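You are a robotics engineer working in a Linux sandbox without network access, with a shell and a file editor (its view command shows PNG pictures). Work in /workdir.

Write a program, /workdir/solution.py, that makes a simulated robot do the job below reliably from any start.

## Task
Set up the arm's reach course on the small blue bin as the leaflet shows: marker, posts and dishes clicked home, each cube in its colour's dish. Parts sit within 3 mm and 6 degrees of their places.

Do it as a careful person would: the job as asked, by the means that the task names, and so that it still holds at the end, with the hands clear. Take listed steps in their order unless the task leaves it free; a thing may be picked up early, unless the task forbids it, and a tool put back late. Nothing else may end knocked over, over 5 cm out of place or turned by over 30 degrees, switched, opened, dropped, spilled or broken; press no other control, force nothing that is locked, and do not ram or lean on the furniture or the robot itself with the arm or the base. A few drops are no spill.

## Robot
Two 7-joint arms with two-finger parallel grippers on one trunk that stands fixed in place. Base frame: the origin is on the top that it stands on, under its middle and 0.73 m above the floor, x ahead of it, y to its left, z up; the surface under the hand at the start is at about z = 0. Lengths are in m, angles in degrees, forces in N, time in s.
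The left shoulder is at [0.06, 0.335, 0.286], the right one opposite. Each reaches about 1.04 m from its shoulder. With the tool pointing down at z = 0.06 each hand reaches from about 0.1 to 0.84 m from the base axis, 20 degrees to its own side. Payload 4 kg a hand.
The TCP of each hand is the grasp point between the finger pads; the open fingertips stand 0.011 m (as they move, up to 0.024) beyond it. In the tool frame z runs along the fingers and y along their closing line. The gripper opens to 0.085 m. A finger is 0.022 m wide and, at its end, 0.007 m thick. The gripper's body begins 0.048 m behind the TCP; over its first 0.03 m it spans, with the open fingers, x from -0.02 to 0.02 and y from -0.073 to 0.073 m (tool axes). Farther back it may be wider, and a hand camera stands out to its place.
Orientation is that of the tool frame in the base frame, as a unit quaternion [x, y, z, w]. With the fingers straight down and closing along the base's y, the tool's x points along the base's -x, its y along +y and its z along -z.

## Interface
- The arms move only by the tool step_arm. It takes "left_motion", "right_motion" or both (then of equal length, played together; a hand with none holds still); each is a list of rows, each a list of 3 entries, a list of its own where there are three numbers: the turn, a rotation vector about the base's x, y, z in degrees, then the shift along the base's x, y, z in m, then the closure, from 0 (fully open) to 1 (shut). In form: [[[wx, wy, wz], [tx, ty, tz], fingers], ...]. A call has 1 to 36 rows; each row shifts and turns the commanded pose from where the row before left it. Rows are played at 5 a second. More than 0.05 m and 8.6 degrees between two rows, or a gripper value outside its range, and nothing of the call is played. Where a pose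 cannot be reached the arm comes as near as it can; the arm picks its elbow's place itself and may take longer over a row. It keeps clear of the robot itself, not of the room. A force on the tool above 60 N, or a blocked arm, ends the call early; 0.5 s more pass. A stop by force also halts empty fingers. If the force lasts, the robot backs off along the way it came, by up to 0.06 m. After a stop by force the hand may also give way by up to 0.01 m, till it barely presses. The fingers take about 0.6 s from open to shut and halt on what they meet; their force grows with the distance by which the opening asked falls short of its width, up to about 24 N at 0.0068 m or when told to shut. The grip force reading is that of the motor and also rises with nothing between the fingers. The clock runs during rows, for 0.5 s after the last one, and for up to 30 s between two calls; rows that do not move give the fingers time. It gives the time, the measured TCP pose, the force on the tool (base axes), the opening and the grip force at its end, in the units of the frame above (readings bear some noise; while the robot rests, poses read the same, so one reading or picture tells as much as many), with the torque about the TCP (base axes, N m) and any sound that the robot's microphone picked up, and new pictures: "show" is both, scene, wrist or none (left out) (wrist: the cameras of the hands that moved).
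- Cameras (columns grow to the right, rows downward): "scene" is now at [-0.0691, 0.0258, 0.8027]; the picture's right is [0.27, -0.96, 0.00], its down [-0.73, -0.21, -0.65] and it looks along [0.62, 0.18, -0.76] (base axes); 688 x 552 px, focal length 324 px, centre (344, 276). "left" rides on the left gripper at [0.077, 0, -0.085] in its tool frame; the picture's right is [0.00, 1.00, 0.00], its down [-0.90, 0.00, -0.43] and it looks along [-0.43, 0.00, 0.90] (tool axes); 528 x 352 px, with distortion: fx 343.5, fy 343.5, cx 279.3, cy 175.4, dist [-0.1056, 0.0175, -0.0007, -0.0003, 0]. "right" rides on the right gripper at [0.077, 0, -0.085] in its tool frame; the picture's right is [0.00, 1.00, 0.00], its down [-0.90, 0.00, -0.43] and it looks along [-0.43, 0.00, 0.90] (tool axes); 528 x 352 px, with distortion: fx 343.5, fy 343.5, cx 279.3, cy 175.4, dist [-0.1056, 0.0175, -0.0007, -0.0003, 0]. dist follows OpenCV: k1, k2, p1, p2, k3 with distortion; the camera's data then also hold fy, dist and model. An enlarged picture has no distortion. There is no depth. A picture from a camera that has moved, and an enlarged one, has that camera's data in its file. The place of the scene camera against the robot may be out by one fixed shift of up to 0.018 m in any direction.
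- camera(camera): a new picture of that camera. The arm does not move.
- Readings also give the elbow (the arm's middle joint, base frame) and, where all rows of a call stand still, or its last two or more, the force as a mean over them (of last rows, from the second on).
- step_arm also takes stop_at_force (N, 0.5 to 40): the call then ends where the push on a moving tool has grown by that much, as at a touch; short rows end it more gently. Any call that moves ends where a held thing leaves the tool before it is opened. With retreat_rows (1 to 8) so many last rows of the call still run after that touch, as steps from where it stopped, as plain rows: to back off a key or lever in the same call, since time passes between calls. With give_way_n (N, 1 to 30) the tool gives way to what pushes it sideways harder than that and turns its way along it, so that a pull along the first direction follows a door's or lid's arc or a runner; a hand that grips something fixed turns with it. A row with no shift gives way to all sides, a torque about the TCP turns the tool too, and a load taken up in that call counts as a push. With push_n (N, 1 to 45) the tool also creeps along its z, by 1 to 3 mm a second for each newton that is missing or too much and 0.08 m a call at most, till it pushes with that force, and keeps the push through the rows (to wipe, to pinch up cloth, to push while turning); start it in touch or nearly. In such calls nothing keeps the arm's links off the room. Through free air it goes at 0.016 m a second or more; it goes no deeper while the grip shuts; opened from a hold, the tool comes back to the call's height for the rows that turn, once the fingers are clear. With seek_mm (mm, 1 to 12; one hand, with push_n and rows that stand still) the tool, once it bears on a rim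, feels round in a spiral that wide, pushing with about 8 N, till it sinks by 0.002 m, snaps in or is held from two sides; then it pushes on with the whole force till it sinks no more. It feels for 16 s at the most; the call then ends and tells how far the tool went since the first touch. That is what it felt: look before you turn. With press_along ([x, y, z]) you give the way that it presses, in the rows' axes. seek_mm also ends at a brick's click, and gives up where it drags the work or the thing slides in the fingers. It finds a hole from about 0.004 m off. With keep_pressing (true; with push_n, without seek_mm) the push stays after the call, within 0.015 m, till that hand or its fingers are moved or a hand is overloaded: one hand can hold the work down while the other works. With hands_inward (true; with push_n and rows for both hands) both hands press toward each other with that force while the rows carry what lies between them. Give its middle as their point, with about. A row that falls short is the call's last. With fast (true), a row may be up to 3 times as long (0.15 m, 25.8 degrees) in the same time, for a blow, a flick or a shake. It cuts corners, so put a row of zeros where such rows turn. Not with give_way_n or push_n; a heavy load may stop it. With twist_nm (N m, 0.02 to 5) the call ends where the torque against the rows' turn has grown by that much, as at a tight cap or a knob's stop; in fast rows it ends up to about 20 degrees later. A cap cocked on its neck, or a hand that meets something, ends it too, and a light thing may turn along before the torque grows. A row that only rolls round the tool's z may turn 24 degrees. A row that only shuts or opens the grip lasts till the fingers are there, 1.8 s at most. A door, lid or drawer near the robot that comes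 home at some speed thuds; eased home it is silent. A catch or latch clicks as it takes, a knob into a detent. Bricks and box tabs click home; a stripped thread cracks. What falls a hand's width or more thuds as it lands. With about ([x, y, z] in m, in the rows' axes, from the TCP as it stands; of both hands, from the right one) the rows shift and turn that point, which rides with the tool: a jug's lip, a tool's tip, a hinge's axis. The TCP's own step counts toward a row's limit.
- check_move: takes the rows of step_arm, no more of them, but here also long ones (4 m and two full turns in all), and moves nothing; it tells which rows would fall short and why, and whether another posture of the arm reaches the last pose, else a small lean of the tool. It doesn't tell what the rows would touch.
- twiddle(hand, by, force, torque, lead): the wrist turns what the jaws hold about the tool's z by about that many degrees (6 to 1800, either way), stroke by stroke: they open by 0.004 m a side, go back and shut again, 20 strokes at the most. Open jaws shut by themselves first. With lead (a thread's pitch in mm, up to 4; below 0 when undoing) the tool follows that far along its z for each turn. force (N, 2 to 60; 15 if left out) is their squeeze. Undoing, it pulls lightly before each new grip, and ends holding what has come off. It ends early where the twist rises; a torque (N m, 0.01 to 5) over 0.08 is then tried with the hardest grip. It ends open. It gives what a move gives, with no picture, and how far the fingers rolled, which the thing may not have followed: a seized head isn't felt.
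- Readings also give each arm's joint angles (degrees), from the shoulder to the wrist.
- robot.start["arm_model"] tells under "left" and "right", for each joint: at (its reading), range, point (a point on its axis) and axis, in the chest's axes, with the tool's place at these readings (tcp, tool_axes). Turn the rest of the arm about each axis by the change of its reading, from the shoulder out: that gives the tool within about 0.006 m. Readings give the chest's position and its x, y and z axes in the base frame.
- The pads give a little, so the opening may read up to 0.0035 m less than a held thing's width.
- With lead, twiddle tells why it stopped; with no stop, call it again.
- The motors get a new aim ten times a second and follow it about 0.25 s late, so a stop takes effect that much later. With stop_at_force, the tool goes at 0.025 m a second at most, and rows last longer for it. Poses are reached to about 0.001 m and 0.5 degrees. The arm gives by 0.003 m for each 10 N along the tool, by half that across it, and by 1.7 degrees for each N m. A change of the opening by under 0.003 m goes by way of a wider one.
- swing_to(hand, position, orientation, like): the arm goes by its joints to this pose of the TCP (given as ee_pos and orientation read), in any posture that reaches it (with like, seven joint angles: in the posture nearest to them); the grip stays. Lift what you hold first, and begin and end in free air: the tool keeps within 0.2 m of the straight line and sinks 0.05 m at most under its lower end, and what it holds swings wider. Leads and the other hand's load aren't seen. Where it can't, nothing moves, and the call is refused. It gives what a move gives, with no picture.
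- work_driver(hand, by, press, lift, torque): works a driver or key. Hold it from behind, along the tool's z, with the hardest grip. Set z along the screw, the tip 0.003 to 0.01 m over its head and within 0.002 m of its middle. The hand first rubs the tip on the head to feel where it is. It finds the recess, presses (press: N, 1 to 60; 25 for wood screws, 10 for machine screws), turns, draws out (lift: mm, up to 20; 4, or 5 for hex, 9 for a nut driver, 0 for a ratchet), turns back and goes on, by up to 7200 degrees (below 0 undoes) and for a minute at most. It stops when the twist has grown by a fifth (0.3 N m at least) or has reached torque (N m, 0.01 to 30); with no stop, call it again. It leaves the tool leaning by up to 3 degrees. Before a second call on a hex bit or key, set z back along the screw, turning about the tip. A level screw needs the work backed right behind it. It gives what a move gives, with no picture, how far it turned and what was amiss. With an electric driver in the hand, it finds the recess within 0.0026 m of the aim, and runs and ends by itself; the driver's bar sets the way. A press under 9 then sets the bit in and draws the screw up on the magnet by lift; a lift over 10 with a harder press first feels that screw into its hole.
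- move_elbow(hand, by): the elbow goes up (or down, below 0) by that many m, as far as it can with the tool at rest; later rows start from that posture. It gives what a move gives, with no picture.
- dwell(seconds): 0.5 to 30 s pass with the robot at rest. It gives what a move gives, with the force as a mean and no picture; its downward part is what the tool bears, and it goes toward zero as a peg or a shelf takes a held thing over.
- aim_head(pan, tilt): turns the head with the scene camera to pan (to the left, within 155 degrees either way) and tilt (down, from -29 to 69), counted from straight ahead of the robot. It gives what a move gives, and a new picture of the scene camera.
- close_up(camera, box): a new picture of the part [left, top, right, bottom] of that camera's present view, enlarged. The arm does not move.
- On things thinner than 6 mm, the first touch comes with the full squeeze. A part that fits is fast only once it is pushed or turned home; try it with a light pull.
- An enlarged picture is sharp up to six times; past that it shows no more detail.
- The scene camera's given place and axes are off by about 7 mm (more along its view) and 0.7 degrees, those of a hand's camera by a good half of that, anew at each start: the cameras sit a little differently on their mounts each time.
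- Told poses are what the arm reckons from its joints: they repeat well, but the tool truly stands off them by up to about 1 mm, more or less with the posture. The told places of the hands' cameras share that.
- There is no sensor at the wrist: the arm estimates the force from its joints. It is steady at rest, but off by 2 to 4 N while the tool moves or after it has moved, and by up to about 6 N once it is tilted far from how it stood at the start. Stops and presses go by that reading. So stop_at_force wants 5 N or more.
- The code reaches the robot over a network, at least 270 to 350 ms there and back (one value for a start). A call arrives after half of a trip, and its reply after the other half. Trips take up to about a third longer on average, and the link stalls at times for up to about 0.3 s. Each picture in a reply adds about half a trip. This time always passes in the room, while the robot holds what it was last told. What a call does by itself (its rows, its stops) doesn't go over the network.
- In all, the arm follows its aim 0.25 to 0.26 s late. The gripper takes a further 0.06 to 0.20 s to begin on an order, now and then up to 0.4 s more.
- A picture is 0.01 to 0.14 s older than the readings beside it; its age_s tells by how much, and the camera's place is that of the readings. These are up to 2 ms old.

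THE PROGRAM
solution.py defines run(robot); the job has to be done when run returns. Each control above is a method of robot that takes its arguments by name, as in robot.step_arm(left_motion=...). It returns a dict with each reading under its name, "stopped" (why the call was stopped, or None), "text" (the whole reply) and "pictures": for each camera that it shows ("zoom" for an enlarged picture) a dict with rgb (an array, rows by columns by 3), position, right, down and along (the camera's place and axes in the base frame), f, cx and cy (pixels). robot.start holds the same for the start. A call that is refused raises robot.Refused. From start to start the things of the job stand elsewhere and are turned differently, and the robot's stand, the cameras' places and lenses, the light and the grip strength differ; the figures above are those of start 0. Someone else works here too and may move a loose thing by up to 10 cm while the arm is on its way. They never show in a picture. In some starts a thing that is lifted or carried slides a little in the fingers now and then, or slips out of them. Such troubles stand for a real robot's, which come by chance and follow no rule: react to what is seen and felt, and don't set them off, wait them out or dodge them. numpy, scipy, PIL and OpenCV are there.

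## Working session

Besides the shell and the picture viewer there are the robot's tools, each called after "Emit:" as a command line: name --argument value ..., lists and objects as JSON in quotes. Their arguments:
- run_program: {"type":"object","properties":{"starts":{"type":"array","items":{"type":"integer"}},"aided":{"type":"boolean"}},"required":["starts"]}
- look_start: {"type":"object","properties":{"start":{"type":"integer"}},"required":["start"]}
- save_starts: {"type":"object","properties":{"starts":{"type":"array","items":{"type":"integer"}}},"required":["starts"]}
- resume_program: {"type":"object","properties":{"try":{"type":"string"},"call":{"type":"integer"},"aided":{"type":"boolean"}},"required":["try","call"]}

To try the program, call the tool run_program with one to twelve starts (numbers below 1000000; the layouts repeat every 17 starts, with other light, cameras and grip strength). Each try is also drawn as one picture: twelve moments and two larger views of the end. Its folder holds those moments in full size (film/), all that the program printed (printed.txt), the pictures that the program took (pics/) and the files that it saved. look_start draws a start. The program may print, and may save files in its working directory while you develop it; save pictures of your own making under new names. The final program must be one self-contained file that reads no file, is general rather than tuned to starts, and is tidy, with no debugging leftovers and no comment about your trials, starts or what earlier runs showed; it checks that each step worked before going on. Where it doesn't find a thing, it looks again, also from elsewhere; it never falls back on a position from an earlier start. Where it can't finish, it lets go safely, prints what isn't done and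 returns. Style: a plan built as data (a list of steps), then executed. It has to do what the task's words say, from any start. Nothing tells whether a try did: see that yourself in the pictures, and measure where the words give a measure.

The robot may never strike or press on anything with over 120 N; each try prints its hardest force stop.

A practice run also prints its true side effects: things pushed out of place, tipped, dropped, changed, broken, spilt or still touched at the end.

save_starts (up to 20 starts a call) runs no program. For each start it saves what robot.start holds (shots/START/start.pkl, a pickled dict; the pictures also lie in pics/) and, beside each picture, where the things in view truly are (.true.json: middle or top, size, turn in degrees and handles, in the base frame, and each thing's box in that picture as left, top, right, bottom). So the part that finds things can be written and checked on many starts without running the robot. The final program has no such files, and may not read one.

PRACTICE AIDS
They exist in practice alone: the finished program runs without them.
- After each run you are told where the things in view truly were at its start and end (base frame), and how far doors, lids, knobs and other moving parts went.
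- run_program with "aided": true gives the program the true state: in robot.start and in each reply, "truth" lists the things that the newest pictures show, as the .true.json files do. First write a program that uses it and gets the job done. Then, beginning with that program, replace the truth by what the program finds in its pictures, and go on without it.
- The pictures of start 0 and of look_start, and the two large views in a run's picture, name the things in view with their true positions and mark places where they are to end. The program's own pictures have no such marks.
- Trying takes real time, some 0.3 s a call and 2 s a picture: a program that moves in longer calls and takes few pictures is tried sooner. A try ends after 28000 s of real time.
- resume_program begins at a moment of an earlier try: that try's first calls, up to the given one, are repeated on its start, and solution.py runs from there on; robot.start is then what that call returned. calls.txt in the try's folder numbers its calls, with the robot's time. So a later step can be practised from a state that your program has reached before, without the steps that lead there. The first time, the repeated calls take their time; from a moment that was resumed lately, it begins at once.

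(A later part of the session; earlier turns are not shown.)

```bash
cd /workdir && ls && cat src/10_head.py
```

```text
pics
runs
shots
solution.py
src
src_v1
src_v2
src_v3
src_v4
src_v5
src_v6
src_v6a
start0
tools
view
"""Sets up the reach course on the small blue bin.

The job is a list of steps (build_plan) that Job carries out. Every part is found by fitting its shape
to the hand camera's pictures, and is checked after the grip, over its place and after the release.
Poses are 4 x 4 matrices in the base frame; a part's own frame has its origin in the middle of its
lower end and z along its axis. Lengths are in m.
"""
import itertools
from collections import namedtuple

import cv2
import numpy as np
from scipy.optimize import least_squares
from scipy.sparse.csgraph import dijkstra
from scipy.spatial import Delaunay
from scipy.spatial.distance import cdist
from scipy.spatial.transform import Rotation

# The leaflet's course: (column, row) of each hole, counted from the plate's middle by a reader who has
# the yellow stripe nearest. Columns grow to the right, rows away from the stripe.
MARKER_HOLE = (1, -2)
POST_HOLES = {"yellow": (-1, -1), "green": (1, 0), "orange": (-1, 1), "pink": (0, 2)}
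TOLERANCE, TURN_TOLERANCE = 0.003, 6

# The kit's measures.
PITCH = np.array([0.045, 0.046])
HOLES = np.array([[i * PITCH[0], j * PITCH[1], 0] for i in range(-1, 2) for j in range(-2, 3)])
PLATE_TOP, RIM_TOP, LID_FLOOR, HOLDER_TOP = 0.133, 0.128, 0.117, 0.018
STRIPE = np.array([[x, y, 0] for x in np.linspace(-0.066, 0.066, 11) for y in (-0.121, -0.111, -0.101)])
BIN_HALF, PLATE_HALF = (0.111, 0.165), (0.066, 0.121)
PEG, PIN, DISH_FLOOR, DISH_TOP, CUBE = 0.012, 0.010, 0.018, 0.024, 0.031
POST_BODY = {"yellow": 0.028, "green": 0.042, "orange": 0.056, "pink": 0.070}
LEAFLET_HALF, LEAFLET_DEPTH, LEAFLET_TOP, LEAFLET_LEAN = 0.21, 0.195, 0.268, np.radians(27)

# Colours: hue and its tolerance (degrees), and the saturations at which a pixel begins to count,
# counts in full, and is too strong to count.
Colour = namedtuple("Colour", "hue tolerance faint full strong")
PLASTIC = {"yellow": Colour(50, 15, 0.25, 0.50, 2), "green": Colour(135, 32, 0.18, 0.38, 2),
           "orange": Colour(23, 14, 0.42, 0.60, 2), "pink": Colour(325, 30, 0.15, 0.32, 2)}
PAPER = {"yellow": Colour(49, 22, 0.10, 0.24, 0.68), "green": Colour(130, 40, 0.06, 0.15, 0.52),
         "orange": Colour(25, 16, 0.12, 0.26, 0.68), "pink": Colour(330, 32, 0.08, 0.20, 2)}
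WOOD, BLUE, WHITE = Colour(30, 16, 0.12, 0.24, 0.58), Colour(203, 20, 0.35, 0.55, 2), None

# The hand, in the tool frame.
FULL_OPENING, FINGER_HALF = 0.0853, 0.011
CAMERA_PLACE = np.array([0.077, 0, -0.085])
CAMERA_AXES = np.array([[0, 1, 0], [-0.9025, 0, -0.4307], [-0.4307, 0, 0.9025]]).T
TOOL_DOWN = np.diag([-1.0, 1.0, -1.0])
UP = np.array([0.0, 0.0, 1.0])
RANDOM = np.random.default_rng(0)

# The way to and from a part, how far the fingers open to let it go, and the tool's greatest lean (degrees).
LIFT, BACK, LET_GO, STEEPEST = 0.025, 0.075, 0.011, 70

# Square grips: how much wider than the part the fingers open, and how much higher than usual they take it.
# Rough grips, which only serve to fetch a part out of a corner, open by more.
Style = namedtuple("Style", "spare higher")
STYLES = (Style(0.016, 0), Style(0.009, 0.004))
ROUGH_SPARES = (0.012, 0.022, 0.032, 0.070)

# The tilts (degrees) at which a part that has fallen can lie on the level.
LYING = {"marker": (90, 47, 180), "post": (90,), "dish": (47, 180, 90), "cube": (), "holder": ()}

# Forces (N) that feel for a seat, that find a peg's hole, that click a part home and that overcome a stiff catch.
FEEL, PROBE, CLICK, STIFF = 6, 11, 17, 27

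# Where a part is tried around its aim while it meets the rim of its seat: a honeycomb, from the middle outward.
NUDGES = sorted((0.0015 * np.array([i + j / 2, 0.866 * j]) for i in range(-2, 3) for j in range(-2, 3) if abs(i + j) <= 2),
                key=lambda nudge: np.hypot(nudge[0], 1.1 * nudge[1]))

# Scores of a sighting: enough to follow a known part, to take it for found, to stop looking for it,
# and to be certain of the way up in which it rests.
FOLLOWED, FOUND, SURE, CERTAIN = 0.30, 0.42, 0.60, 0.78


class Setback(Exception):
    """An attempt that did not work out and may be tried again."""


# ---------------------------------------------------------------- geometry

def unit(vector):
    vector = np.asarray(vector, float)
    return vector / np.maximum(np.linalg.norm(vector, axis=-1, keepdims=True), 1e-12)


def wrap(angle):
    return (angle + np.pi) % (2 * np.pi) - np.pi


def ramp(value, low, high):
    return np.clip((value - low) / (high - low), 0, 1)


def make_pose(rotation=np.eye(3), place=(0, 0, 0)):
    rotation, place = np.asarray(rotation, float), np.asarray(place, float)
    pose = np.zeros(np.broadcast_shapes(rotation.shape[:-2], place.shape[:-1]) + (4, 4))
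    pose[..., :3, :3], pose[..., :3, 3], pose[..., 3, 3] = rotation, place, 1
    return pose


def turn(axis, angle):
    """Rotation matrices about 'x', 'y' or 'z' for angles (radians) of any shape."""
    angle = np.asarray(angle, float)
    vectors = angle.reshape(-1, 1) * np.eye(3)["xyz".index(axis)]
    return Rotation.from_rotvec(vectors).as_matrix().reshape(angle.shape + (3, 3))


def level_pose(x, y, z, yaw):
    return make_pose(turn("z", yaw), np.stack(np.broadcast_arrays(x, y, z), -1))


def yaw_of(pose):
    return np.arctan2(pose[..., 1, 0], pose[..., 0, 0])


def tilt_of(pose):
    return np.degrees(np.arccos(np.clip(pose[..., 2, 2], -1, 1)))


def shifted(pose, by):
    return make_pose(pose[..., :3, :3], pose[..., :3, 3] + by)


def to_world(pose, points):
    """Points of a frame in the base frame; several poses give one set of points each."""
    place = pose[..., :3, 3] if pose.ndim == 2 else pose[..., None, :3, 3]
    return np.asarray(points) @ pose[..., :3, :3].swapaxes(-1, -2) + place


def to_local(pose, points):
    return (np.asarray(points) - pose[:3, 3]) @ pose[:3, :3]


def beyond(*excesses):
    """The signed distance from a shape, given how far points lie past its faces in square directions."""
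    return np.sqrt(sum(np.maximum(excess, 0) ** 2 for excess in excesses)) + np.minimum(np.maximum.reduce(excesses), 0)


class Round:
    """Cylinders (bottom, top, radius) on one axis. The second is the body, with rings drawn on its top."""

    def __init__(self, *cylinders, rings=()):
        self.cylinders, self.rings = cylinders, rings
        self.low, self.high, self.radius = cylinders[min(1, len(cylinders) - 1)]
        self.middle = np.array([0, 0, (self.low + self.high) / 2])
        self.height = cylinders[-1][1]
        self.spins = np.radians(np.arange(0, 360, 15))

    def distance(self, points):
        radial = np.hypot(points[..., 0], points[..., 1])
        return np.minimum.reduce([beyond(radial - radius, np.abs(points[..., 2] - (low + high) / 2) - (high - low) / 2)
                                  for low, high, radius in self.cylinders])

    def edges(self, eye):
        """Points on the edges as seen from eye, the edges' directions, and which belong to the body."""
        found = []
        circles = [(z, radius, index == 1) for index, (low, high, radius) in enumerate(self.cylinders)
                   for z in (low, high) if index == 1 or z in (0, self.height)]
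        for z, radius, body in circles + [(self.high, radius, True) for radius in self.rings]:
            for angle in np.linspace(0, 2 * np.pi, int(10 + 1300 * radius), endpoint=False):
                cos, sin = np.cos(angle), np.sin(angle)
                found.append((radius * cos, radius * sin, z, -sin, cos, 0, body))
        for index, (low, high, radius) in enumerate(self.cylinders):
            if np.hypot(*eye[:2]) > radius:
                half = np.arccos(radius / np.hypot(*eye[:2]))
                for angle in np.arctan2(eye[1], eye[0]) + np.array([-half, half]):
                    found += [(radius * np.cos(angle), radius * np.sin(angle), z, 0, 0, 1, index == 1)
                              for z in np.arange(low + 0.0015, high - 0.001, 0.0025)]
        found = np.array(found)
        return found[:, :3], found[:, 3:6], found[:, 6] > 0


class Block:
    """A box that stands on its origin."""

    def __init__(self, half_x, half_y, height):
        self.half = np.array([half_x, half_y, height / 2])
        self.low, self.high, self.radius, self.height = 0.0, height, half_x, height
        self.middle = np.array([0, 0, height / 2])
        self.spins = np.radians(np.arange(0, 360, 90))

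    def distance(self, points):
        return beyond(*(np.abs(points[..., k] - self.middle[k]) - self.half[k] for k in range(3)))

    def edges(self, eye):
        points, directions = [], []
        for axis in range(3):
            for signs in itertools.product((-1, 1), repeat=2):
                for along in np.linspace(-0.75, 0.75, int(5 + 120 * self.half[axis])):
                    points.append(np.insert(np.array(signs, float), axis, along) * self.half + self.middle)
                    directions.append(np.eye(3)[axis])
        return np.array(points), np.array(directions), np.ones(len(points), bool)


class Balls:
    def __init__(self, centres, radii):
        self.centres, self.radii = centres, radii

    def distance(self, points):
        return (cdist(points.reshape(-1, 3), self.centres) - self.radii).min(1).reshape(points.shape[:-1])


class Tub:
    """The bin: rounded, narrower below and recessed at its sides, with a rim round its lid and a latch at each end."""

    @staticmethod
    def distance(points):
        x, y, z = np.abs(points[..., 0]), np.abs(points[..., 1]), points[..., 2]
        taper = 0.004 + (0.017 + 0.004 * (y < 0.055)) * ramp(z, 0.1, 0)
        rim, wall = (beyond(x - BIN_HALF[0] + inset + radius, y - BIN_HALF[1] + inset + radius) - radius
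                     for inset, radius in ((0, 0.035), (taper, 0.030)))
        return np.minimum.reduce([beyond(wall, z - LID_FLOOR),
                                  beyond(np.abs(rim + 0.01) - 0.01, np.abs(z - RIM_TOP + 0.012) - 0.012),
                                  beyond(x - 0.04, y - BIN_HALF[1] - 0.012, np.abs(z - 0.105) - 0.012)])


class Easel:
    """The leaflet on its stand: x along its lower edge, y from that edge to the back."""

    @staticmethod
    def distance(points):
        x, y, z = np.moveaxis(points, -1, 0)
        face = z * np.sin(LEAFLET_LEAN) - y * np.cos(LEAFLET_LEAN)
        return np.maximum.reduce([face, np.abs(x) - LEAFLET_HALF, y - LEAFLET_DEPTH, z - LEAFLET_TOP])

    @staticmethod
    def on_sheet(spots):
        across, up = np.moveaxis(np.asarray(spots, float), -1, 0)
        return np.stack([across, up * np.sin(LEAFLET_LEAN), up * np.cos(LEAFLET_LEAN)], -1)


class Part:
    """A thing on the table. A part of the course also knows what carries it, and where."""

    def __init__(self, name, kind, shape, colour, base=None, seat=(0, 0, 0)):
        self.name, self.kind, self.shape, self.colour = name, kind, shape, colour
        self.base, self.seat = base, np.array(seat, float)
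        self.width = CUBE if kind == "cube" else 2 * shape.radius
        self.pegged = kind in ("marker", "post")
        self.entry = {"dish": PIN, "cube": DISH_TOP - DISH_FLOOR}.get(kind, PEG)
        self.pose = None
        self.score = 0.0
        self.last_place = None
        self.ruled_out = []
        self.failed_picks = []
        self.propped = False
        self.seated = False
        self.home = False

    @property
    def middle(self):
        return to_world(self.pose, self.shape.middle)

    @property
    def strayed(self):
        """Whether the part has ever been lost or let go, so that it may lie any way up."""
        return self.last_place is not None

    @property
    def credible(self):
        """Whether the sighting is good enough for a grip: a clear one, or a faint one near where the part strayed."""
        near = self.score > 0 and self.strayed and np.linalg.norm(self.middle - self.last_place) < 0.15
        return self.score > SURE or near

    def flipped(self, pose):
        """The pose with the part end for end and its body where it was."""
        return pose @ make_pose(turn("y", np.pi), 2 * self.shape.middle)

    def overlaps(self, other):
        return self.shape.distance(to_local(self.pose, other.middle)) < 0.5 * other.shape.radius

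    def lose(self, last_pose, still_in_the_way=False):
        """Notes that the part has to be looked for. Its last pose may stay as something to keep clear of."""
        self.last_place = to_world(last_pose, self.shape.middle)
        self.pose = last_pose if still_in_the_way else None
        self.score, self.seated, self.home = 0.0, False, False

    def forget(self, mistaken_pose=None):
        """Drops a sighting that has not held up. Where it was shown to be mistaken, the part isn't sought again."""
        if mistaken_pose is not None:
            self.ruled_out.append(to_world(mistaken_pose, self.shape.middle))
        self.pose, self.score = None, 0.0


def build_kit():
    """The course's parts by name, in the order of the leaflet's steps, the low ones first."""
    peg = (0, PEG, 0.005)
    marker = Round(peg, (PEG, 0.030, 0.016), rings=(0.0112, 0.0051))
    dish = Round((0, 0.015, 0.013), (0.015, DISH_TOP, 0.0265), rings=(0.0235,))
    cube = Block(0.015, 0.015, CUBE)
    posts, dishes, cubes = [], [], []
    for colour, hole in POST_HOLES.items():
        top = PEG + POST_BODY[colour]
        post = Round(peg, (PEG, top, 0.0075), (top, top + PIN, 0.004))
        posts.append(Part(f"{colour} post", "post", post, PLASTIC[colour], None, (*PITCH * hole, -PEG)))
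        dishes.append(Part(f"{colour} dish", "dish", dish, PLASTIC[colour], posts[-1], (0, 0, top)))
        cubes.append(Part(f"{colour} cube", "cube", cube, PAPER[colour], dishes[-1], (0, 0, DISH_FLOOR)))
    first = Part("start marker", "marker", marker, WHITE, None, (*PITCH * MARKER_HOLE, -PEG))
    return {part.name: part for part in [first] + posts + dishes + cubes}


# Margin is the least gap that the hand keeps; the fingertips may come that near a floor without cost.
Obstacle = namedtuple("Obstacle", "shape pose margin floor")
TABLE = Obstacle(Block(3, 3, 0.5), make_pose(place=(0, 0, -0.5)), 0.001, True)
LOW_AIR = Obstacle(Block(3, 3, 0.555), make_pose(place=(0, 0, -0.5)), 0, False)
UNSEEN = Obstacle(Block(3, 3, 0.5 + LEAFLET_TOP), make_pose(place=(0, 0, -0.5)), 0, False)
STAND = [Obstacle(Block(0.095, 0.035, 0.125), make_pose(place=(-0.03, 0, 0)), 0.005, False),
         Obstacle(Block(0.055, 0.055, 0.07), np.eye(4), 0.003, False),
         Obstacle(Block(0.03, 0.018, 0.68), make_pose(turn("y", -0.19), (0, 0, 0.1)), 0.010, False),
         Obstacle(Block(0.09, 0.09, 0.22), make_pose(place=(-0.10, 0, 0.70)), 0.015, False)]


class World:
    """What is known of the room."""

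    def __init__(self, parts):
        self.parts = parts
        self.plate = None
        self.leaflet = None
        self.holder = Part("post holder", "holder", Block(0.024, 0.140, HOLDER_TOP), WOOD)
        self.arm_bases = []
        self.idle_arm = None
        self.stay_high = True
        self.table_spots = []

    def move_plate(self, pose):
        """Takes a new pose of the plate; what sits on it goes along."""
        for part in self.parts.values():
            if part.seated:
                part.pose = pose @ np.linalg.inv(self.plate) @ part.pose
        self.plate = pose

    def goal(self, part):
        """The part's place as the leaflet has it."""
        return (self.plate if part.base is None else self.goal(part.base)) @ make_pose(place=part.seat)

    def landing(self, part):
        """The part's place on what carries it, as that stands now."""
        base = self.plate if part.base is None else part.base.pose
        return make_pose(self.plate[:3, :3], to_world(base, part.seat))

    def offset(self, part):
        """How far the part is from its place: the shift of its middle, and its turn in degrees."""
        error = np.linalg.inv(self.goal(part)) @ part.pose
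        twist = abs(np.degrees(wrap(4 * yaw_of(error))) / 4) * (part.kind == "cube")
        return np.linalg.norm(to_world(error, part.shape.middle) - part.shape.middle), np.hypot(tilt_of(error), twist)

    def fixtures(self, without=None):
        """The obstacles that stay where they are: the robot's stand, the bin, the leaflet and the course so far."""
        found = STAND + self.arm_bases
        if self.leaflet is not None:
            found.append(Obstacle(Easel, self.leaflet, 0.008, False))
        if self.plate is not None:
            foot = shifted(self.plate, -UP * self.plate[2, 3])
            found.append(Obstacle(Block(*PLATE_HALF, self.plate[2, 3]), foot, 0.001, True))
            found.append(Obstacle(Tub, foot, 0.001, False))
        for part in [self.holder] + [part for part in self.parts.values() if part.home]:
            if part.pose is not None and part is not without:
                carries = part is self.holder or (without is not None and part is without.base)
                found.append(Obstacle(part.shape, part.pose, 0.001 if carries else 0.002, carries))
        return found

    def things(self, without=None):
        """The fixtures and the loose parts."""
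        return self.fixtures(without) + [Obstacle(part.shape, part.pose, 0.002, False) for part in self.parts.values()
                                         if part.pose is not None and not part.home and part is not without]

    def obstacles(self, without=None):
        """All that the working arm has to keep clear of."""
        return [UNSEEN if self.stay_high else TABLE, self.idle_arm] + self.things(without)

    def floor(self, points):
        """The height of what lies under the points. Those that are low enough may be under the bin's rim."""
        points = np.asarray(points, float)
        height = np.zeros(points.shape[:-1])
        tiers = [(self.holder.pose, self.holder.shape.half[:2], HOLDER_TOP),
                 (self.plate, BIN_HALF, LID_FLOOR), (self.plate, PLATE_HALF, PLATE_TOP)]
        for pose, half, top in tiers:
            if pose is not None:
                over = (np.abs(to_local(pose, points)[..., :2]) < half).all(-1) & (points[..., 2] > top - 0.02)
                height = np.where(over, top, height)
        return height


def gap(obstacles, points):
    return np.minimum.reduce([item.shape.distance(to_local(item.pose, points)) for item in obstacles])


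def hidden(obstacles, points, eye, depth=0.001):
    """Whether an obstacle stands between each of the points and the eye."""
    steps = np.concatenate([np.arange(0.0005, 0.03, 0.004), np.arange(0.03, 0.35, 0.009)])
    steps = np.minimum(steps, np.linalg.norm(eye - points, axis=-1)[..., None])
    lines = points[..., None, :] + steps[..., None] * unit(eye - points)[..., None, :]
    return (gap(obstacles, lines) < -depth).any(-1)
```

```bash
cd /workdir && cat src/30_plan.py
```

```text
# ---------------------------------------------------------------- planning

class Arm:
    """One arm's kinematics, from the model that the robot tells, and the mount of its camera."""

    def __init__(self, start, side):
        model = start["arm_model"][side]
        axes, origin = np.array(start["chest axes"]).T, np.array(start["chest position"])
        self.side = side
        self.mount = np.zeros(7)
        self.calibrated = False
        self.casts = []
        self.grip_middles = [0.0]
        self.told = np.radians(model["at"])
        self.limits = np.radians(model["range"]).T
        self.points = np.array(model["point"]) @ axes.T + origin
        self.axes = unit(np.array(model["axis"]) @ axes.T)
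        self.tool = make_pose(Rotation.from_matrix(axes @ np.array(model["tool_axes"]).T).as_matrix(),
                              axes @ model["tcp"] + origin)
        tool, points, axes = (values[0] for values in self.forward(np.zeros((1, 7))))
        self.signs = np.sign(axes[:, 1] + axes[:, 2])
        self.stretched = tool[:3, :3]
        self.shoulder = np.append(points[0, :2], points[1, 2])
        self.upper, self.fore, self.hand = np.diff([*points[1::2, 2], tool[2, 3]])
        outward = np.sign(self.shoulder[1])
        self.parking = make_pose(turn("z", np.radians(-120 * outward)) @ TOOL_DOWN, (0.24, 0.62 * outward, 0.40))

    def forward(self, joints):
        """Tool poses, points on the joints and the joints' axes for rows of joint angles."""
        rotation, shift = np.tile(np.eye(3), (len(joints), 1, 1)), np.zeros((len(joints), 3))
        points, axes = [], []
        for point, axis, angle in zip(self.points, self.axes, (joints - self.told).T):
            points.append(rotation @ point + shift)
            axes.append(rotation @ axis)
            rotation = rotation @ Rotation.from_rotvec(angle[:, None] * axis).as_matrix()
            shift = points[-1] - rotation @ point
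        return make_pose(rotation, shift) @ self.tool, np.stack(points, 1), np.stack(axes, 1)

    def inverse(self, tools):
        """Joint angles with the elbow up for rows of tool poses, and the room (radians) left to the limits."""
        aims = tools[:, :3, 3].copy()
        for _ in range(3):
            reach = aims - self.hand * tools[:, :3, 2] - self.shoulder
            bend = np.arccos(np.clip(((reach ** 2).sum(1) - self.upper ** 2 - self.fore ** 2)
                                     / (2 * self.upper * self.fore), -1, 1))
            pan = np.arctan2(reach[:, 1], reach[:, 0])
            lift = (np.arctan2(np.hypot(reach[:, 0], reach[:, 1]), reach[:, 2])
                    - np.arctan2(self.fore * np.sin(bend), self.upper + self.fore * np.cos(bend)))
            wrist = (turn("z", pan) @ turn("y", lift + bend)).swapaxes(1, 2) @ tools[:, :3, :3] @ self.stretched.T
            pitch = np.arccos(np.clip(wrist[:, 2, 2], -1, 1))
            joints = self.signs * np.stack([pan, lift, 0 * pan, bend, np.arctan2(wrist[:, 1, 2], wrist[:, 0, 2]),
                                            pitch, np.arctan2(wrist[:, 2, 1], -wrist[:, 2, 0])], 1)
            misses = tools[:, :3, 3] - self.forward(joints)[0][:, :3, 3]
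            aims += misses
        room = np.minimum(joints - self.limits[0], self.limits[1] - joints).min(1)
        room = np.minimum.reduce([room, pitch - np.radians(12), bend - np.radians(12)])
        return joints, np.where(np.linalg.norm(misses, axis=1) < 0.008, room, -1)

    def balls(self, joints, hand, tools=None):
        """Centres (a set for each row of joints) and radii of the hand's balls, then of the arm's."""
        found, points, _ = self.forward(joints)
        shoulder, elbow, wrist = (points[:, None, k] for k in (1, 3, 5))
        shares = np.linspace(0.4, 1, 5)[:, None], np.linspace(0.15, 1, 7)[:, None]
        centres = [to_world(found if tools is None else tools, hand[:, :3]),
                   shoulder + shares[0] * (elbow - shoulder), elbow + shares[1] * (wrist - elbow)]
        return np.concatenate(centres, 1), np.concatenate([hand[:, 3], [0.05] * 4, [0.07], [0.05] * 6, [0.06]])


def finger_reach(opening):
    """How far the fingertips stand beyond the TCP."""
    return np.sqrt(0.057 ** 2 - (opening / 2 - 0.0051) ** 2) - 0.032


def both_sides(balls):
    balls = np.array(balls, float)
    return np.concatenate([balls, balls[balls[:, 1] > 0] * (1, -1, 1, 1)])


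def finger_balls(opening):
    """Balls (x, y, z, radius in the tool frame) that cover the fingers."""
    half, tip = opening / 2, finger_reach(opening)
    pads = [(x, half + 0.0035, tip - back, 0.0037) for x in (-0.0075, 0, 0.0075) for back in (0.0035, 0.015, 0.028)]
    return both_sides(pads + [(0, half + 0.008, tip - back, 0.007) for back in (0.014, 0.027)])


def body_balls(opening):
    """Balls that cover the rest of the hand and its cameras."""
    half, tip = opening / 2, finger_reach(opening)
    links = [(x, half + 0.008, tip - 0.044, 0.011) for x in (-0.006, 0.006)]
    links += list(np.linspace((0, half + 0.024, tip - 0.05, 0.012), (0, 0.060, -0.08, 0.014), 4))
    palm = [(0, 0.015, -0.068, 0.021), (0, 0.025, -0.09, 0.022), (-0.042, 0, -0.095, 0.019), (-0.042, 0, -0.112, 0.019)]
    stem = [(0, 0, z, 0.043) for z in np.linspace(-0.125, -0.265, 5)]
    cameras = [(0.081, 0, -0.098, 0.024), (0.055, 0, -0.112, 0.012), (0.062, 0, -0.155, 0.023), (0.062, 0.03, -0.155, 0.023)]
    return both_sides(links + palm + stem + cameras)


def hand_hulls(opening):
    """Sets of corners (tool frame) around the pads, knuckles and links, which the hand's camera can't see past."""
    half, tip = opening / 2, finger_reach(opening)
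    pad = [(half + out, tip - back) for out in (0, 0.008) for back in (0.0005, 0.038)]
    knuckle = [(half + out, tip - back) for out, back in ((0.007, 0.012), (0.016, 0.019), (0.021, 0.04), (0.002, 0.038),
                                                          (0.001, 0.06), (0.02, 0.06))]
    link = [(half + 0.010, tip - 0.042), (half + 0.028, tip - 0.042), (0.075, -0.075), (half + 0.005, tip - 0.07)]
    return [np.array([(x, side * y, z) for x in (-FINGER_HALF, FINGER_HALF) for y, z in corners])
            for corners in (pad, knuckle, link) for side in (-1, 1)]


def load_balls(part, grip):
    """Small balls on a held part; grip is its pose in the tool frame."""
    points = to_world(grip, part.shape.edges(np.array([1.0, 0, 0]))[0][::3])
    return np.concatenate([points, np.full(points.shape[:-1] + (1,), 0.002)], -1)


def clearance(obstacles, centres, radii, fingers=0):
    """The least gap beyond the margins for each set of balls, and the same but for fingers near a floor."""
    least = roomy = np.full(centres.shape[:-2], np.inf)
    for item in obstacles:
        gaps = item.shape.distance(to_local(item.pose, centres)) - radii - item.margin
        least = np.minimum(least, gaps.min(-1))
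        roomy = np.minimum(roomy, gaps[..., fingers * item.floor:].min(-1))
    return least, roomy


class Router:
    """Finds postures that lead clear of everything from start to goal. Barred lists (from, to) pairs to leave out."""

    def __init__(self, arm, obstacles, hand, start, goal, barred=()):
        self.arm, self.obstacles, self.hand, self.barred = arm, obstacles + [LOW_AIR], hand, barred
        self.ends = np.array([start, goal])
        self.tools = arm.forward(self.ends)[0]
        self.slack = self.gaps(self.ends) - 0.002
        self.limits = arm.limits + [[0.05], [-0.05]]

    def route(self):
        """The route over postures near the straight way, or else through a narrow passage; None if there is none."""
        raised, room = self.arm.inverse(np.concatenate([shifted(self.tools, UP * z) for z in (0.04, 0.08, 0.15, 0.25)]))
        lifted = [np.linspace(*self.ends, 7) - np.eye(7)[1] * angle for angle in (0.15, 0.3, 0.5)]
        scattered = np.repeat(lifted[1], 12, 0) + RANDOM.normal(0, 0.3, (84, 7))
        nodes = np.clip(np.concatenate([raised[room > 0.05], *lifted, scattered]), *self.limits)
        route = self.shortest(nodes[self.free(nodes)])
        return self.passage() if route is None else route

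    def gaps(self, joints):
        return clearance(self.obstacles, *self.arm.balls(joints, self.hand))[0]

    def free(self, joints):
        """Whether postures keep their distance from everything. Near the route's ends, less will do."""
        away = cdist(self.arm.forward(joints)[0][:, :3, 3], self.tools[:, :3, 3])
        return self.gaps(joints) >= np.minimum((self.slack + 0.2 * away).min(1), 0.02)

    def clear(self, first, second):
        return (not any(np.abs(np.array(pair) - [first, second]).max() < 0.05 for pair in self.barred)
                and self.free(np.linspace(first, second, int(3 + np.abs(second - first).sum() / 0.03))).all())

    def shortest(self, nodes):
        """The shortest clear route over some of the nodes, or None."""
        nodes = np.concatenate([self.ends, nodes])
        places = self.arm.forward(nodes)[0][:, :3, 3]
        lengths = (0.3 + cdist(nodes, nodes, "chebyshev") + 0.15 * cdist(nodes, nodes, "cityblock")
                   + 3 * cdist(places, places))
        checked = {}
        while len(checked) < 200:
            before = dijkstra(lengths, indices=0, return_predecessors=True)[1]
            if before[1] < 0:
                break
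            route = [1]
            while route[0] != 0:
                route.insert(0, before[route[0]])
            for leg in zip(route, route[1:]):
                checked[leg] = checked.get(leg) or self.clear(*nodes[list(leg)])
                if not checked[leg]:
                    lengths[leg] = np.inf
                    break
            else:
                return nodes[route]
        return None

    def passage(self):
        """Grows a tree of free postures from each end till they meet. Gives the route through them, or None."""
        trees = [[[end]] for end in self.ends]
        for side in (0, 1) * 125:
            own, other = (np.array([branch[-1] for branch in trees[k]]) for k in (side, 1 - side))
            joining = np.argsort(cdist(other, own).min(1) + RANDOM.uniform(0, 0.5, len(other)))[:3]
            around = RANDOM.choice(np.concatenate([own, other]), 9) + RANDOM.normal(0, (1, 1, 0, 1, 1, 1, 0.5), (9, 7))
            aims = np.concatenate([other[joining], np.clip(around, *self.limits)])
            roots = cdist(aims, own).argmin(1)
            shares = np.minimum(1, 0.9 / (np.abs(aims - own[roots]).sum(1, keepdims=True) + 1e-9))
            lines = np.linspace(own[roots], own[roots] + shares * (aims - own[roots]), 21, axis=1)[:, 1:]
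            counts = self.free(lines.reshape(-1, 7)).reshape(len(aims), -1).cumprod(1).sum(1)
            for k, (root, line, count) in enumerate(zip(roots, lines, counts)):
                if k < len(joining) and count == len(line) and shares[k] == 1:
                    return self.shortened((trees[side][root] + trees[1 - side][joining[k]][::-1])[::1 - 2 * side])
                if count > 2:
                    trees[side].append(trees[side][root] + [line[count - 2]])
        return None

    def shortened(self, route):
        """The route without the postures that can be skipped."""
        kept = [0]
        while kept[-1] < len(route) - 1:
            skips = (k for k in range(len(route) - 1, kept[-1] + 1, -1) if self.clear(route[kept[-1]], route[k]))
            kept.append(next(skips, kept[-1] + 1))
        return np.array(route)[kept]


def approach(tools):
    """The way out from tool poses: up by LIFT, then back along the fingers to the hover pose.

    Near the table, where nothing sits in a hole, the way up slants back too, which clears the bin's sloping wall.
    """
    up = LIFT * np.array([0, 0.5, 1, 1, 1, 1])[:, None]
    back = BACK / 3 * np.array([0, 0, 0, 1, 2, 3])[:, None]
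    tools = tools[..., None, :, :]
    slant = 0.4 * ramp(tools[..., 2, 3:], 0.028, 0.020) * tools[..., :3, 2] * (1, 1, 0)
    return shifted(tools, up * (UP - slant) - back * tools[..., :3, 2])


def serving_costs(arm, world, part, tools, grips, jaws, leeway=0.0):
    """How awkward it is to take or leave the part at each tool pose; infinite where it can't be done."""
    ways = approach(tools)
    count = ways.shape[1]
    joints, room = arm.inverse(ways.reshape(-1, 4, 4))
    joints, room = joints.reshape(-1, count, 7), room.reshape(-1, count).min(1)
    usable = (room > 0.06 - 25 * leeway) & (np.ptp(joints, axis=1).max(1) < 0.9)
    costs = np.full(len(tools), np.inf)
    if usable.any():
        ways, grips, obstacles = ways[usable], grips[usable], world.obstacles(without=part)
        fingers = np.concatenate([finger_balls(jaws.shut), finger_balls(jaws.open)])
        hand = np.concatenate([fingers, body_balls(jaws.open)])
        balls = arm.balls(joints[usable].reshape(-1, 7), hand, ways.reshape(-1, 4, 4))
        least, roomy = (gaps.reshape(-1, count).min(1) for gaps in clearance(obstacles, *balls, len(fingers)))
        load = to_world(ways[:, 2:] @ grips[:, None], load_balls(part, np.eye(4))[:, :3])
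        carried = clearance(obstacles, load, 0.001)[0].min(1)
        middles = to_world(ways[:, 0] @ grips, part.shape.middle[None])[:, 0]
        blind = sum(hidden(obstacles, middles, to_world(ways[:, k], CAMERA_PLACE[None])[:, 0]) for k in (2, -1))
        costs[usable] = np.where((least > -leeway) & (carried > -4 * leeway),
                                 2.5 * ramp(roomy, 0.018, 0) ** 2 + ramp(carried, 0.008, 0) + 2.0 * blind
                                 + ramp(room[usable], 0.35, 0.06), np.inf)
    return costs, joints[:, -1]


def spun(part, pose):
    """The poses that look the same as this one and keep the y axis, along which the fingers close, level."""
    poses = pose @ make_pose(turn("z", part.shape.spins))
    return poses[np.abs(poses[:, 2, 1]) < 0.3]


# Pick and place are tool poses; grip is the part's pose in the tool frame. Jaws tells the fingers' opening
# on the part and on the way to it.
Move = namedtuple("Move", "cost arm pick grip jaws place")
Jaws = namedtuple("Jaws", "shut open")


def jaws_for(width, spare=LET_GO):
    return Jaws(width, min(width + spare, FULL_OPENING))


def off_floor(tools, floor, opening, reach, least=0.0):
    """The tool poses, raised till the fingertips' corners clear the floor, and by least in any case."""
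    corners = [(x, side * opening / 2, reach) for x in (-FINGER_HALF, FINGER_HALF) for side in (-1, 1)]
    short = floor + 0.002 - to_world(tools, corners)[..., 2].min(-1)
    return shifted(tools, np.maximum(short, least)[..., None] * UP)


def contact(shape, grips, reach):
    """How much of a part's body lies between the pads, as a share of what makes a full grip."""
    x, _, z = np.moveaxis(to_world(grips, np.linspace(shape.low, shape.high, 40)[:, None] * UP), -1, 0)
    padded = (np.abs(x) < FINGER_HALF) & (z < reach) & (z > reach - 0.037)
    return padded.mean(-1) * (shape.high - shape.low) / min(shape.high - shape.low, 0.016)


def best_picks(arm, world, part, joints, tools, grips, costs, jaws, leeway=0.0):
    """From each column of a table of tool poses, the cheapest that clears the part and its surroundings."""
    hand = np.concatenate([finger_balls(jaws.open) + (0, 0, 0, 0.005 - leeway), body_balls(jaws.open)])
    free = (part.shape.distance(to_world(np.linalg.inv(grips), hand[:, :3])) - hand[:, 3]).min(-1)
    tried = np.isfinite(costs) & (free > -0.003) & (tilt_of(tools) > 179 - STEEPEST)
    costs = np.where(tried, costs + 0.8 * np.radians(180 - tilt_of(tools)) ** 2, np.inf)
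    for failed in part.failed_picks:
        alike = np.einsum("...ij,ij->...j", tools[..., :3, :3], failed[:3, :3])
        costs += 2.0 * (np.abs(alike[..., 1]) > 0.85) + 2.0 * (alike.sum(-1) > 2.5)
    if tried.any():
        serving, postures = serving_costs(arm, world, part, tools[tried], grips[tried], jaws, leeway)
        costs[tried] += serving + 0.25 * np.abs(postures - joints).max(1) + 0.1 * np.abs(postures[:, 6])
    return [Move(costs[best, k], arm, tools[best, k], grips[best, k], jaws, None)
            for k, best in enumerate(costs.argmin(0)) if costs[best, k] < np.inf]


def square_picks(arm, world, part, joints, pose):
    """For each style and each lean of the tool against the part, the best way to take it at a pose."""
    shape, reach, bases = part.shape, finger_reach(part.width), spun(part, pose)[:, None]
    leans = np.radians(np.arange(-180, 180, 10))
    rotations = TOOL_DOWN @ turn("y", leans)
    lowest = {"dish": 0.005, "cube": 0.011}.get(part.kind, max(PEG + 0.004, shape.height - 0.046))
    heights = np.where(np.cos(leans) > 0.2, lowest + 0.010 * np.cos(leans) + FINGER_HALF * np.abs(np.sin(leans)),
                       shape.middle[2])
    usual = bases @ make_pose(rotations, heights[:, None] * UP - (reach - 0.010) * rotations[:, :, 2])
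    for spare, higher in STYLES if len(bases) else ():
        tools = off_floor(usual, world.floor(to_world(pose, shape.middle)), part.width + spare, reach, higher)
        grips = np.linalg.inv(tools) @ bases
        held = contact(shape, grips, reach)
        costs = 2 * ramp(held, 1, 0.5) + 8 * np.abs(bases[..., 2, 1]) + 1.2 * (leans - 0.1) ** 2 + 200 * higher
        costs = np.where(held > 0.5, costs, np.inf)
        yield from best_picks(arm, world, part, joints, tools, grips, costs, jaws_for(part.width, spare))


def end_picks(arm, world, part, joints, pose):
    """Ways to take a lying post by its ends or, over its pegs, by its shoulders. They need no room at its sides."""
    if part.kind != "post" or abs(pose[2, 2]) > 0.2:
        return
    shape = part.shape
    leans, offsets = np.meshgrid(np.radians(np.arange(-60, 61, 5)), np.linspace(-0.008, 0.008, 5))
    yaws = np.arctan2(pose[1, 2], pose[0, 2]) + np.radians([90, -90])
    rotations = np.concatenate(turn("z", yaws)[:, None, None] @ TOOL_DOWN @ turn("y", leans))
    offsets = np.tile(offsets, (2, 1))
    for low, high, depth, spare in ((0, shape.height, 0.005, 0.012), (shape.low, shape.high, -0.0052, 0.007)):
        if high - low < FULL_OPENING - 0.006:
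            middle, reach = to_world(pose, (low + high) / 2 * UP), finger_reach(high - low)
            places = middle + offsets[..., None] * rotations[..., 0] + (depth - reach) * rotations[..., 2]
            tools = off_floor(make_pose(rotations, places), world.floor(middle), high - low, reach)
            costs = 100 * np.abs(offsets) + 5 * (depth < 0)
            yield from best_picks(arm, world, part, joints, tools, np.linalg.inv(tools) @ pose, costs,
                                  jaws_for(high - low, spare), leeway=0.002)


def rough_picks(arm, world, part, joints, pose):
    """Ways to get a piece of the part's body between the fingers, however it is turned against them."""
    shape, reach = part.shape, finger_reach(part.width)
    extents = np.array([np.pi, 1.05, 0.5, 0.008, (shape.high - shape.low) / 2 * (part.kind == "post")])
    for spare in (spare for spare in ROUGH_SPARES if part.width + spare <= FULL_OPENING):
        yaws, leans, rolls, offsets, alongs = RANDOM.uniform(-1, 1, (5, 250, 12)) * extents[:, None, None]
        rotations = turn("z", yaws) @ TOOL_DOWN @ turn("y", leans) @ turn("x", rolls)
        middles = to_world(pose, shape.middle + alongs[..., None] * UP)
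        places = middles + offsets[..., None] * rotations[..., 0] - (reach - 0.004) * rotations[..., 2]
        tools = off_floor(make_pose(rotations, places), world.floor(middles), part.width + spare, reach)
        grips = np.linalg.inv(tools) @ pose
        held = contact(shape, grips, reach)
        costs = (3 * ramp(held, 1, 0.3) + 3 * np.abs(rolls) + 100 * np.abs(offsets) + 30 * np.abs(alongs)
                 + 3 * np.abs(grips[..., 1, 2]) + 60 * spare)
        yield from best_picks(arm, world, part, joints, tools, grips, np.where(held > 0.3, costs, np.inf),
                              jaws_for(part.width, spare), leeway=0.001)


def place_options(move, world, part, goals):
    """The move, completed for each of the goals that it can serve. The cheapest come first."""
    tools = goals @ np.linalg.inv(move.grip)
    tools = tools[tilt_of(tools) > 179 - STEEPEST]
    if not len(tools):
        return []
    grips = np.broadcast_to(move.grip, tools.shape)
    costs, postures = serving_costs(move.arm, world, part, tools, grips, jaws_for(move.jaws.shut))
    costs += 0.2 * np.abs(postures - move.arm.inverse(move.pick[None])[0]).max(1)
    return [move._replace(cost=move.cost + costs[k], place=tools[k]) for k in np.argsort(costs) if costs[k] < np.inf]


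def direct_move(picks, world, part):
    """The cheapest of the picks that can take the part straight to its place and keep that in view, or None."""
    best = None
    for pick in picks:
        if best is not None and pick.cost > best.cost:
            break
        if -45 < np.degrees(np.arctan2(pick.grip[0, 2], -pick.grip[2, 2])) < 65:
            for move in place_options(pick, world, part, spun(part, world.landing(part)))[:1]:
                best = move if best is None or move.cost < best.cost else best
    return best


def side_moves(picks, world, part, rotations):
    """Moves that set the part down on a free spot of the table in one of the orientations, turned any way.

    The more upright it ends, the earlier the move comes.
    """
    if not picks:
        return []
    cells = table_cells(world)
    cells = cells[Delaunay(np.array(world.table_spots)[:, :2]).find_simplex(cells[:, :2]) >= 0]
    room = gap([item for item in world.obstacles(without=part) if item is not TABLE], cells + 0.015 * UP)
    costs = 3 * ramp(room, 0.10, 0.04) + 4 * np.linalg.norm(cells - picks[0].pick[:3, 3], axis=1)
    spots = []
    for k in np.argsort(costs):
        if room[k] > 0.04 and len(spots) < 4 and all(np.linalg.norm(cells[k] - other) > 0.07 for other in spots):
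            spots.append(cells[k])
    rotations = [turn("z", yaw) @ rotation for yaw in np.radians(np.arange(0, 360, 30)) for rotation in rotations]
    goals = np.reshape([resting_pose(part.shape, rotation, cell) for cell in spots for rotation in rotations], (-1, 4, 4))
    moves = [move for pick in picks[:36] for move in place_options(pick, world, part, goals)[:3]]
    return sorted(moves, key=lambda move: move.cost + tilt_of(move.place @ move.grip) / 12)


def set_down_rotations(part, most=180):
    """The orientations, tilted by less than most, in which a part may be set down. A dish on edge falls on its hub."""
    tilts = {"cube": [0], "dish": [0, 47, -47, 75, -75, 90, -90]}.get(part.kind, [0, 90, -90])
    return turn("y", np.radians([tilt for tilt in tilts if abs(tilt) < max(most, 1)]))


def can_carry(move, world, part):
    """Whether there is a route for the held part from the pick to the place."""
    hand = np.concatenate([finger_balls(move.jaws.shut), body_balls(move.jaws.shut), load_balls(part, move.grip)])
    ends = move.arm.inverse(approach(np.array([move.pick, move.place]))[:, -1])[0]
    return Router(move.arm, world.obstacles(without=part), hand, *ends).route() is not None


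def table_cells(world):
    """Points 3 cm apart on what is level around the plate."""
    x, y = np.mgrid[-0.6:0.6:0.03, -0.6:0.6:0.03].reshape(2, -1)
    cells = to_world(world.plate, np.column_stack([x, y, 0 * x])[np.hypot(x, y) < 0.6])
    cells[:, 2] = world.floor(cells)
    return cells


def best_view(arm, world, hand, joints, target, distance, points, weights, earlier, facing):
    """The tool pose whose camera looks at target and sees the most weight of the points from the front, or None.

    It keeps to small moves, or, with earlier views given, to turns unlike theirs.
    """
    sides = [(0, 0)] + list(itertools.product(np.radians(np.arange(0, 360, 45)), np.radians([18, 36])))
    rolls = turn("z", np.radians(np.arange(0, 360, 30)))
    obstacles, covers = world.obstacles(), world.fixtures()
    best, best_worth = None, 0
    for bearing, lean in sides:
        rotations = turn("z", bearing) @ turn("y", lean) @ TOOL_DOWN @ rolls @ turn("x", np.radians(-7))
        eye = target + distance * turn("z", bearing) @ turn("y", lean) @ UP
        tools = make_pose(rotations, eye) @ np.linalg.inv(make_pose(CAMERA_AXES, CAMERA_PLACE))
        postures, room = arm.inverse(tools)
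        usable = (room > 0.1) & (clearance(obstacles, *arm.balls(postures, hand, tools))[0] > 0.015)
        if not usable.any():
            continue
        x, y, depth = np.moveaxis((points - eye) @ rotations, -1, 0)
        shown = (np.abs(x) < 0.68 * depth) & (np.abs(y) < 0.45 * depth) & ((y < 0.17 * depth) | (np.abs(x) < 0.28 * depth))
        seen = (shown & (depth < 0.6) & ~hidden(covers, points, eye)) @ weights / weights.sum()
        worth = seen * (unit(eye - target) @ facing) * (1 - 0.06 * np.abs(postures - joints).max(1))
        if len(earlier):
            alike = np.einsum("nij,mij->nm", tools[:, :3, :3], np.array(earlier)[:, :3, :3]).max(1)
            worth = seen * (0.2 + np.arccos(np.clip((alike - 1) / 2, 0, 1)))
        if (worth * usable).max() > best_worth:
            best, best_worth = tools[(worth * usable).argmax()], (worth * usable).max()
    return best
```

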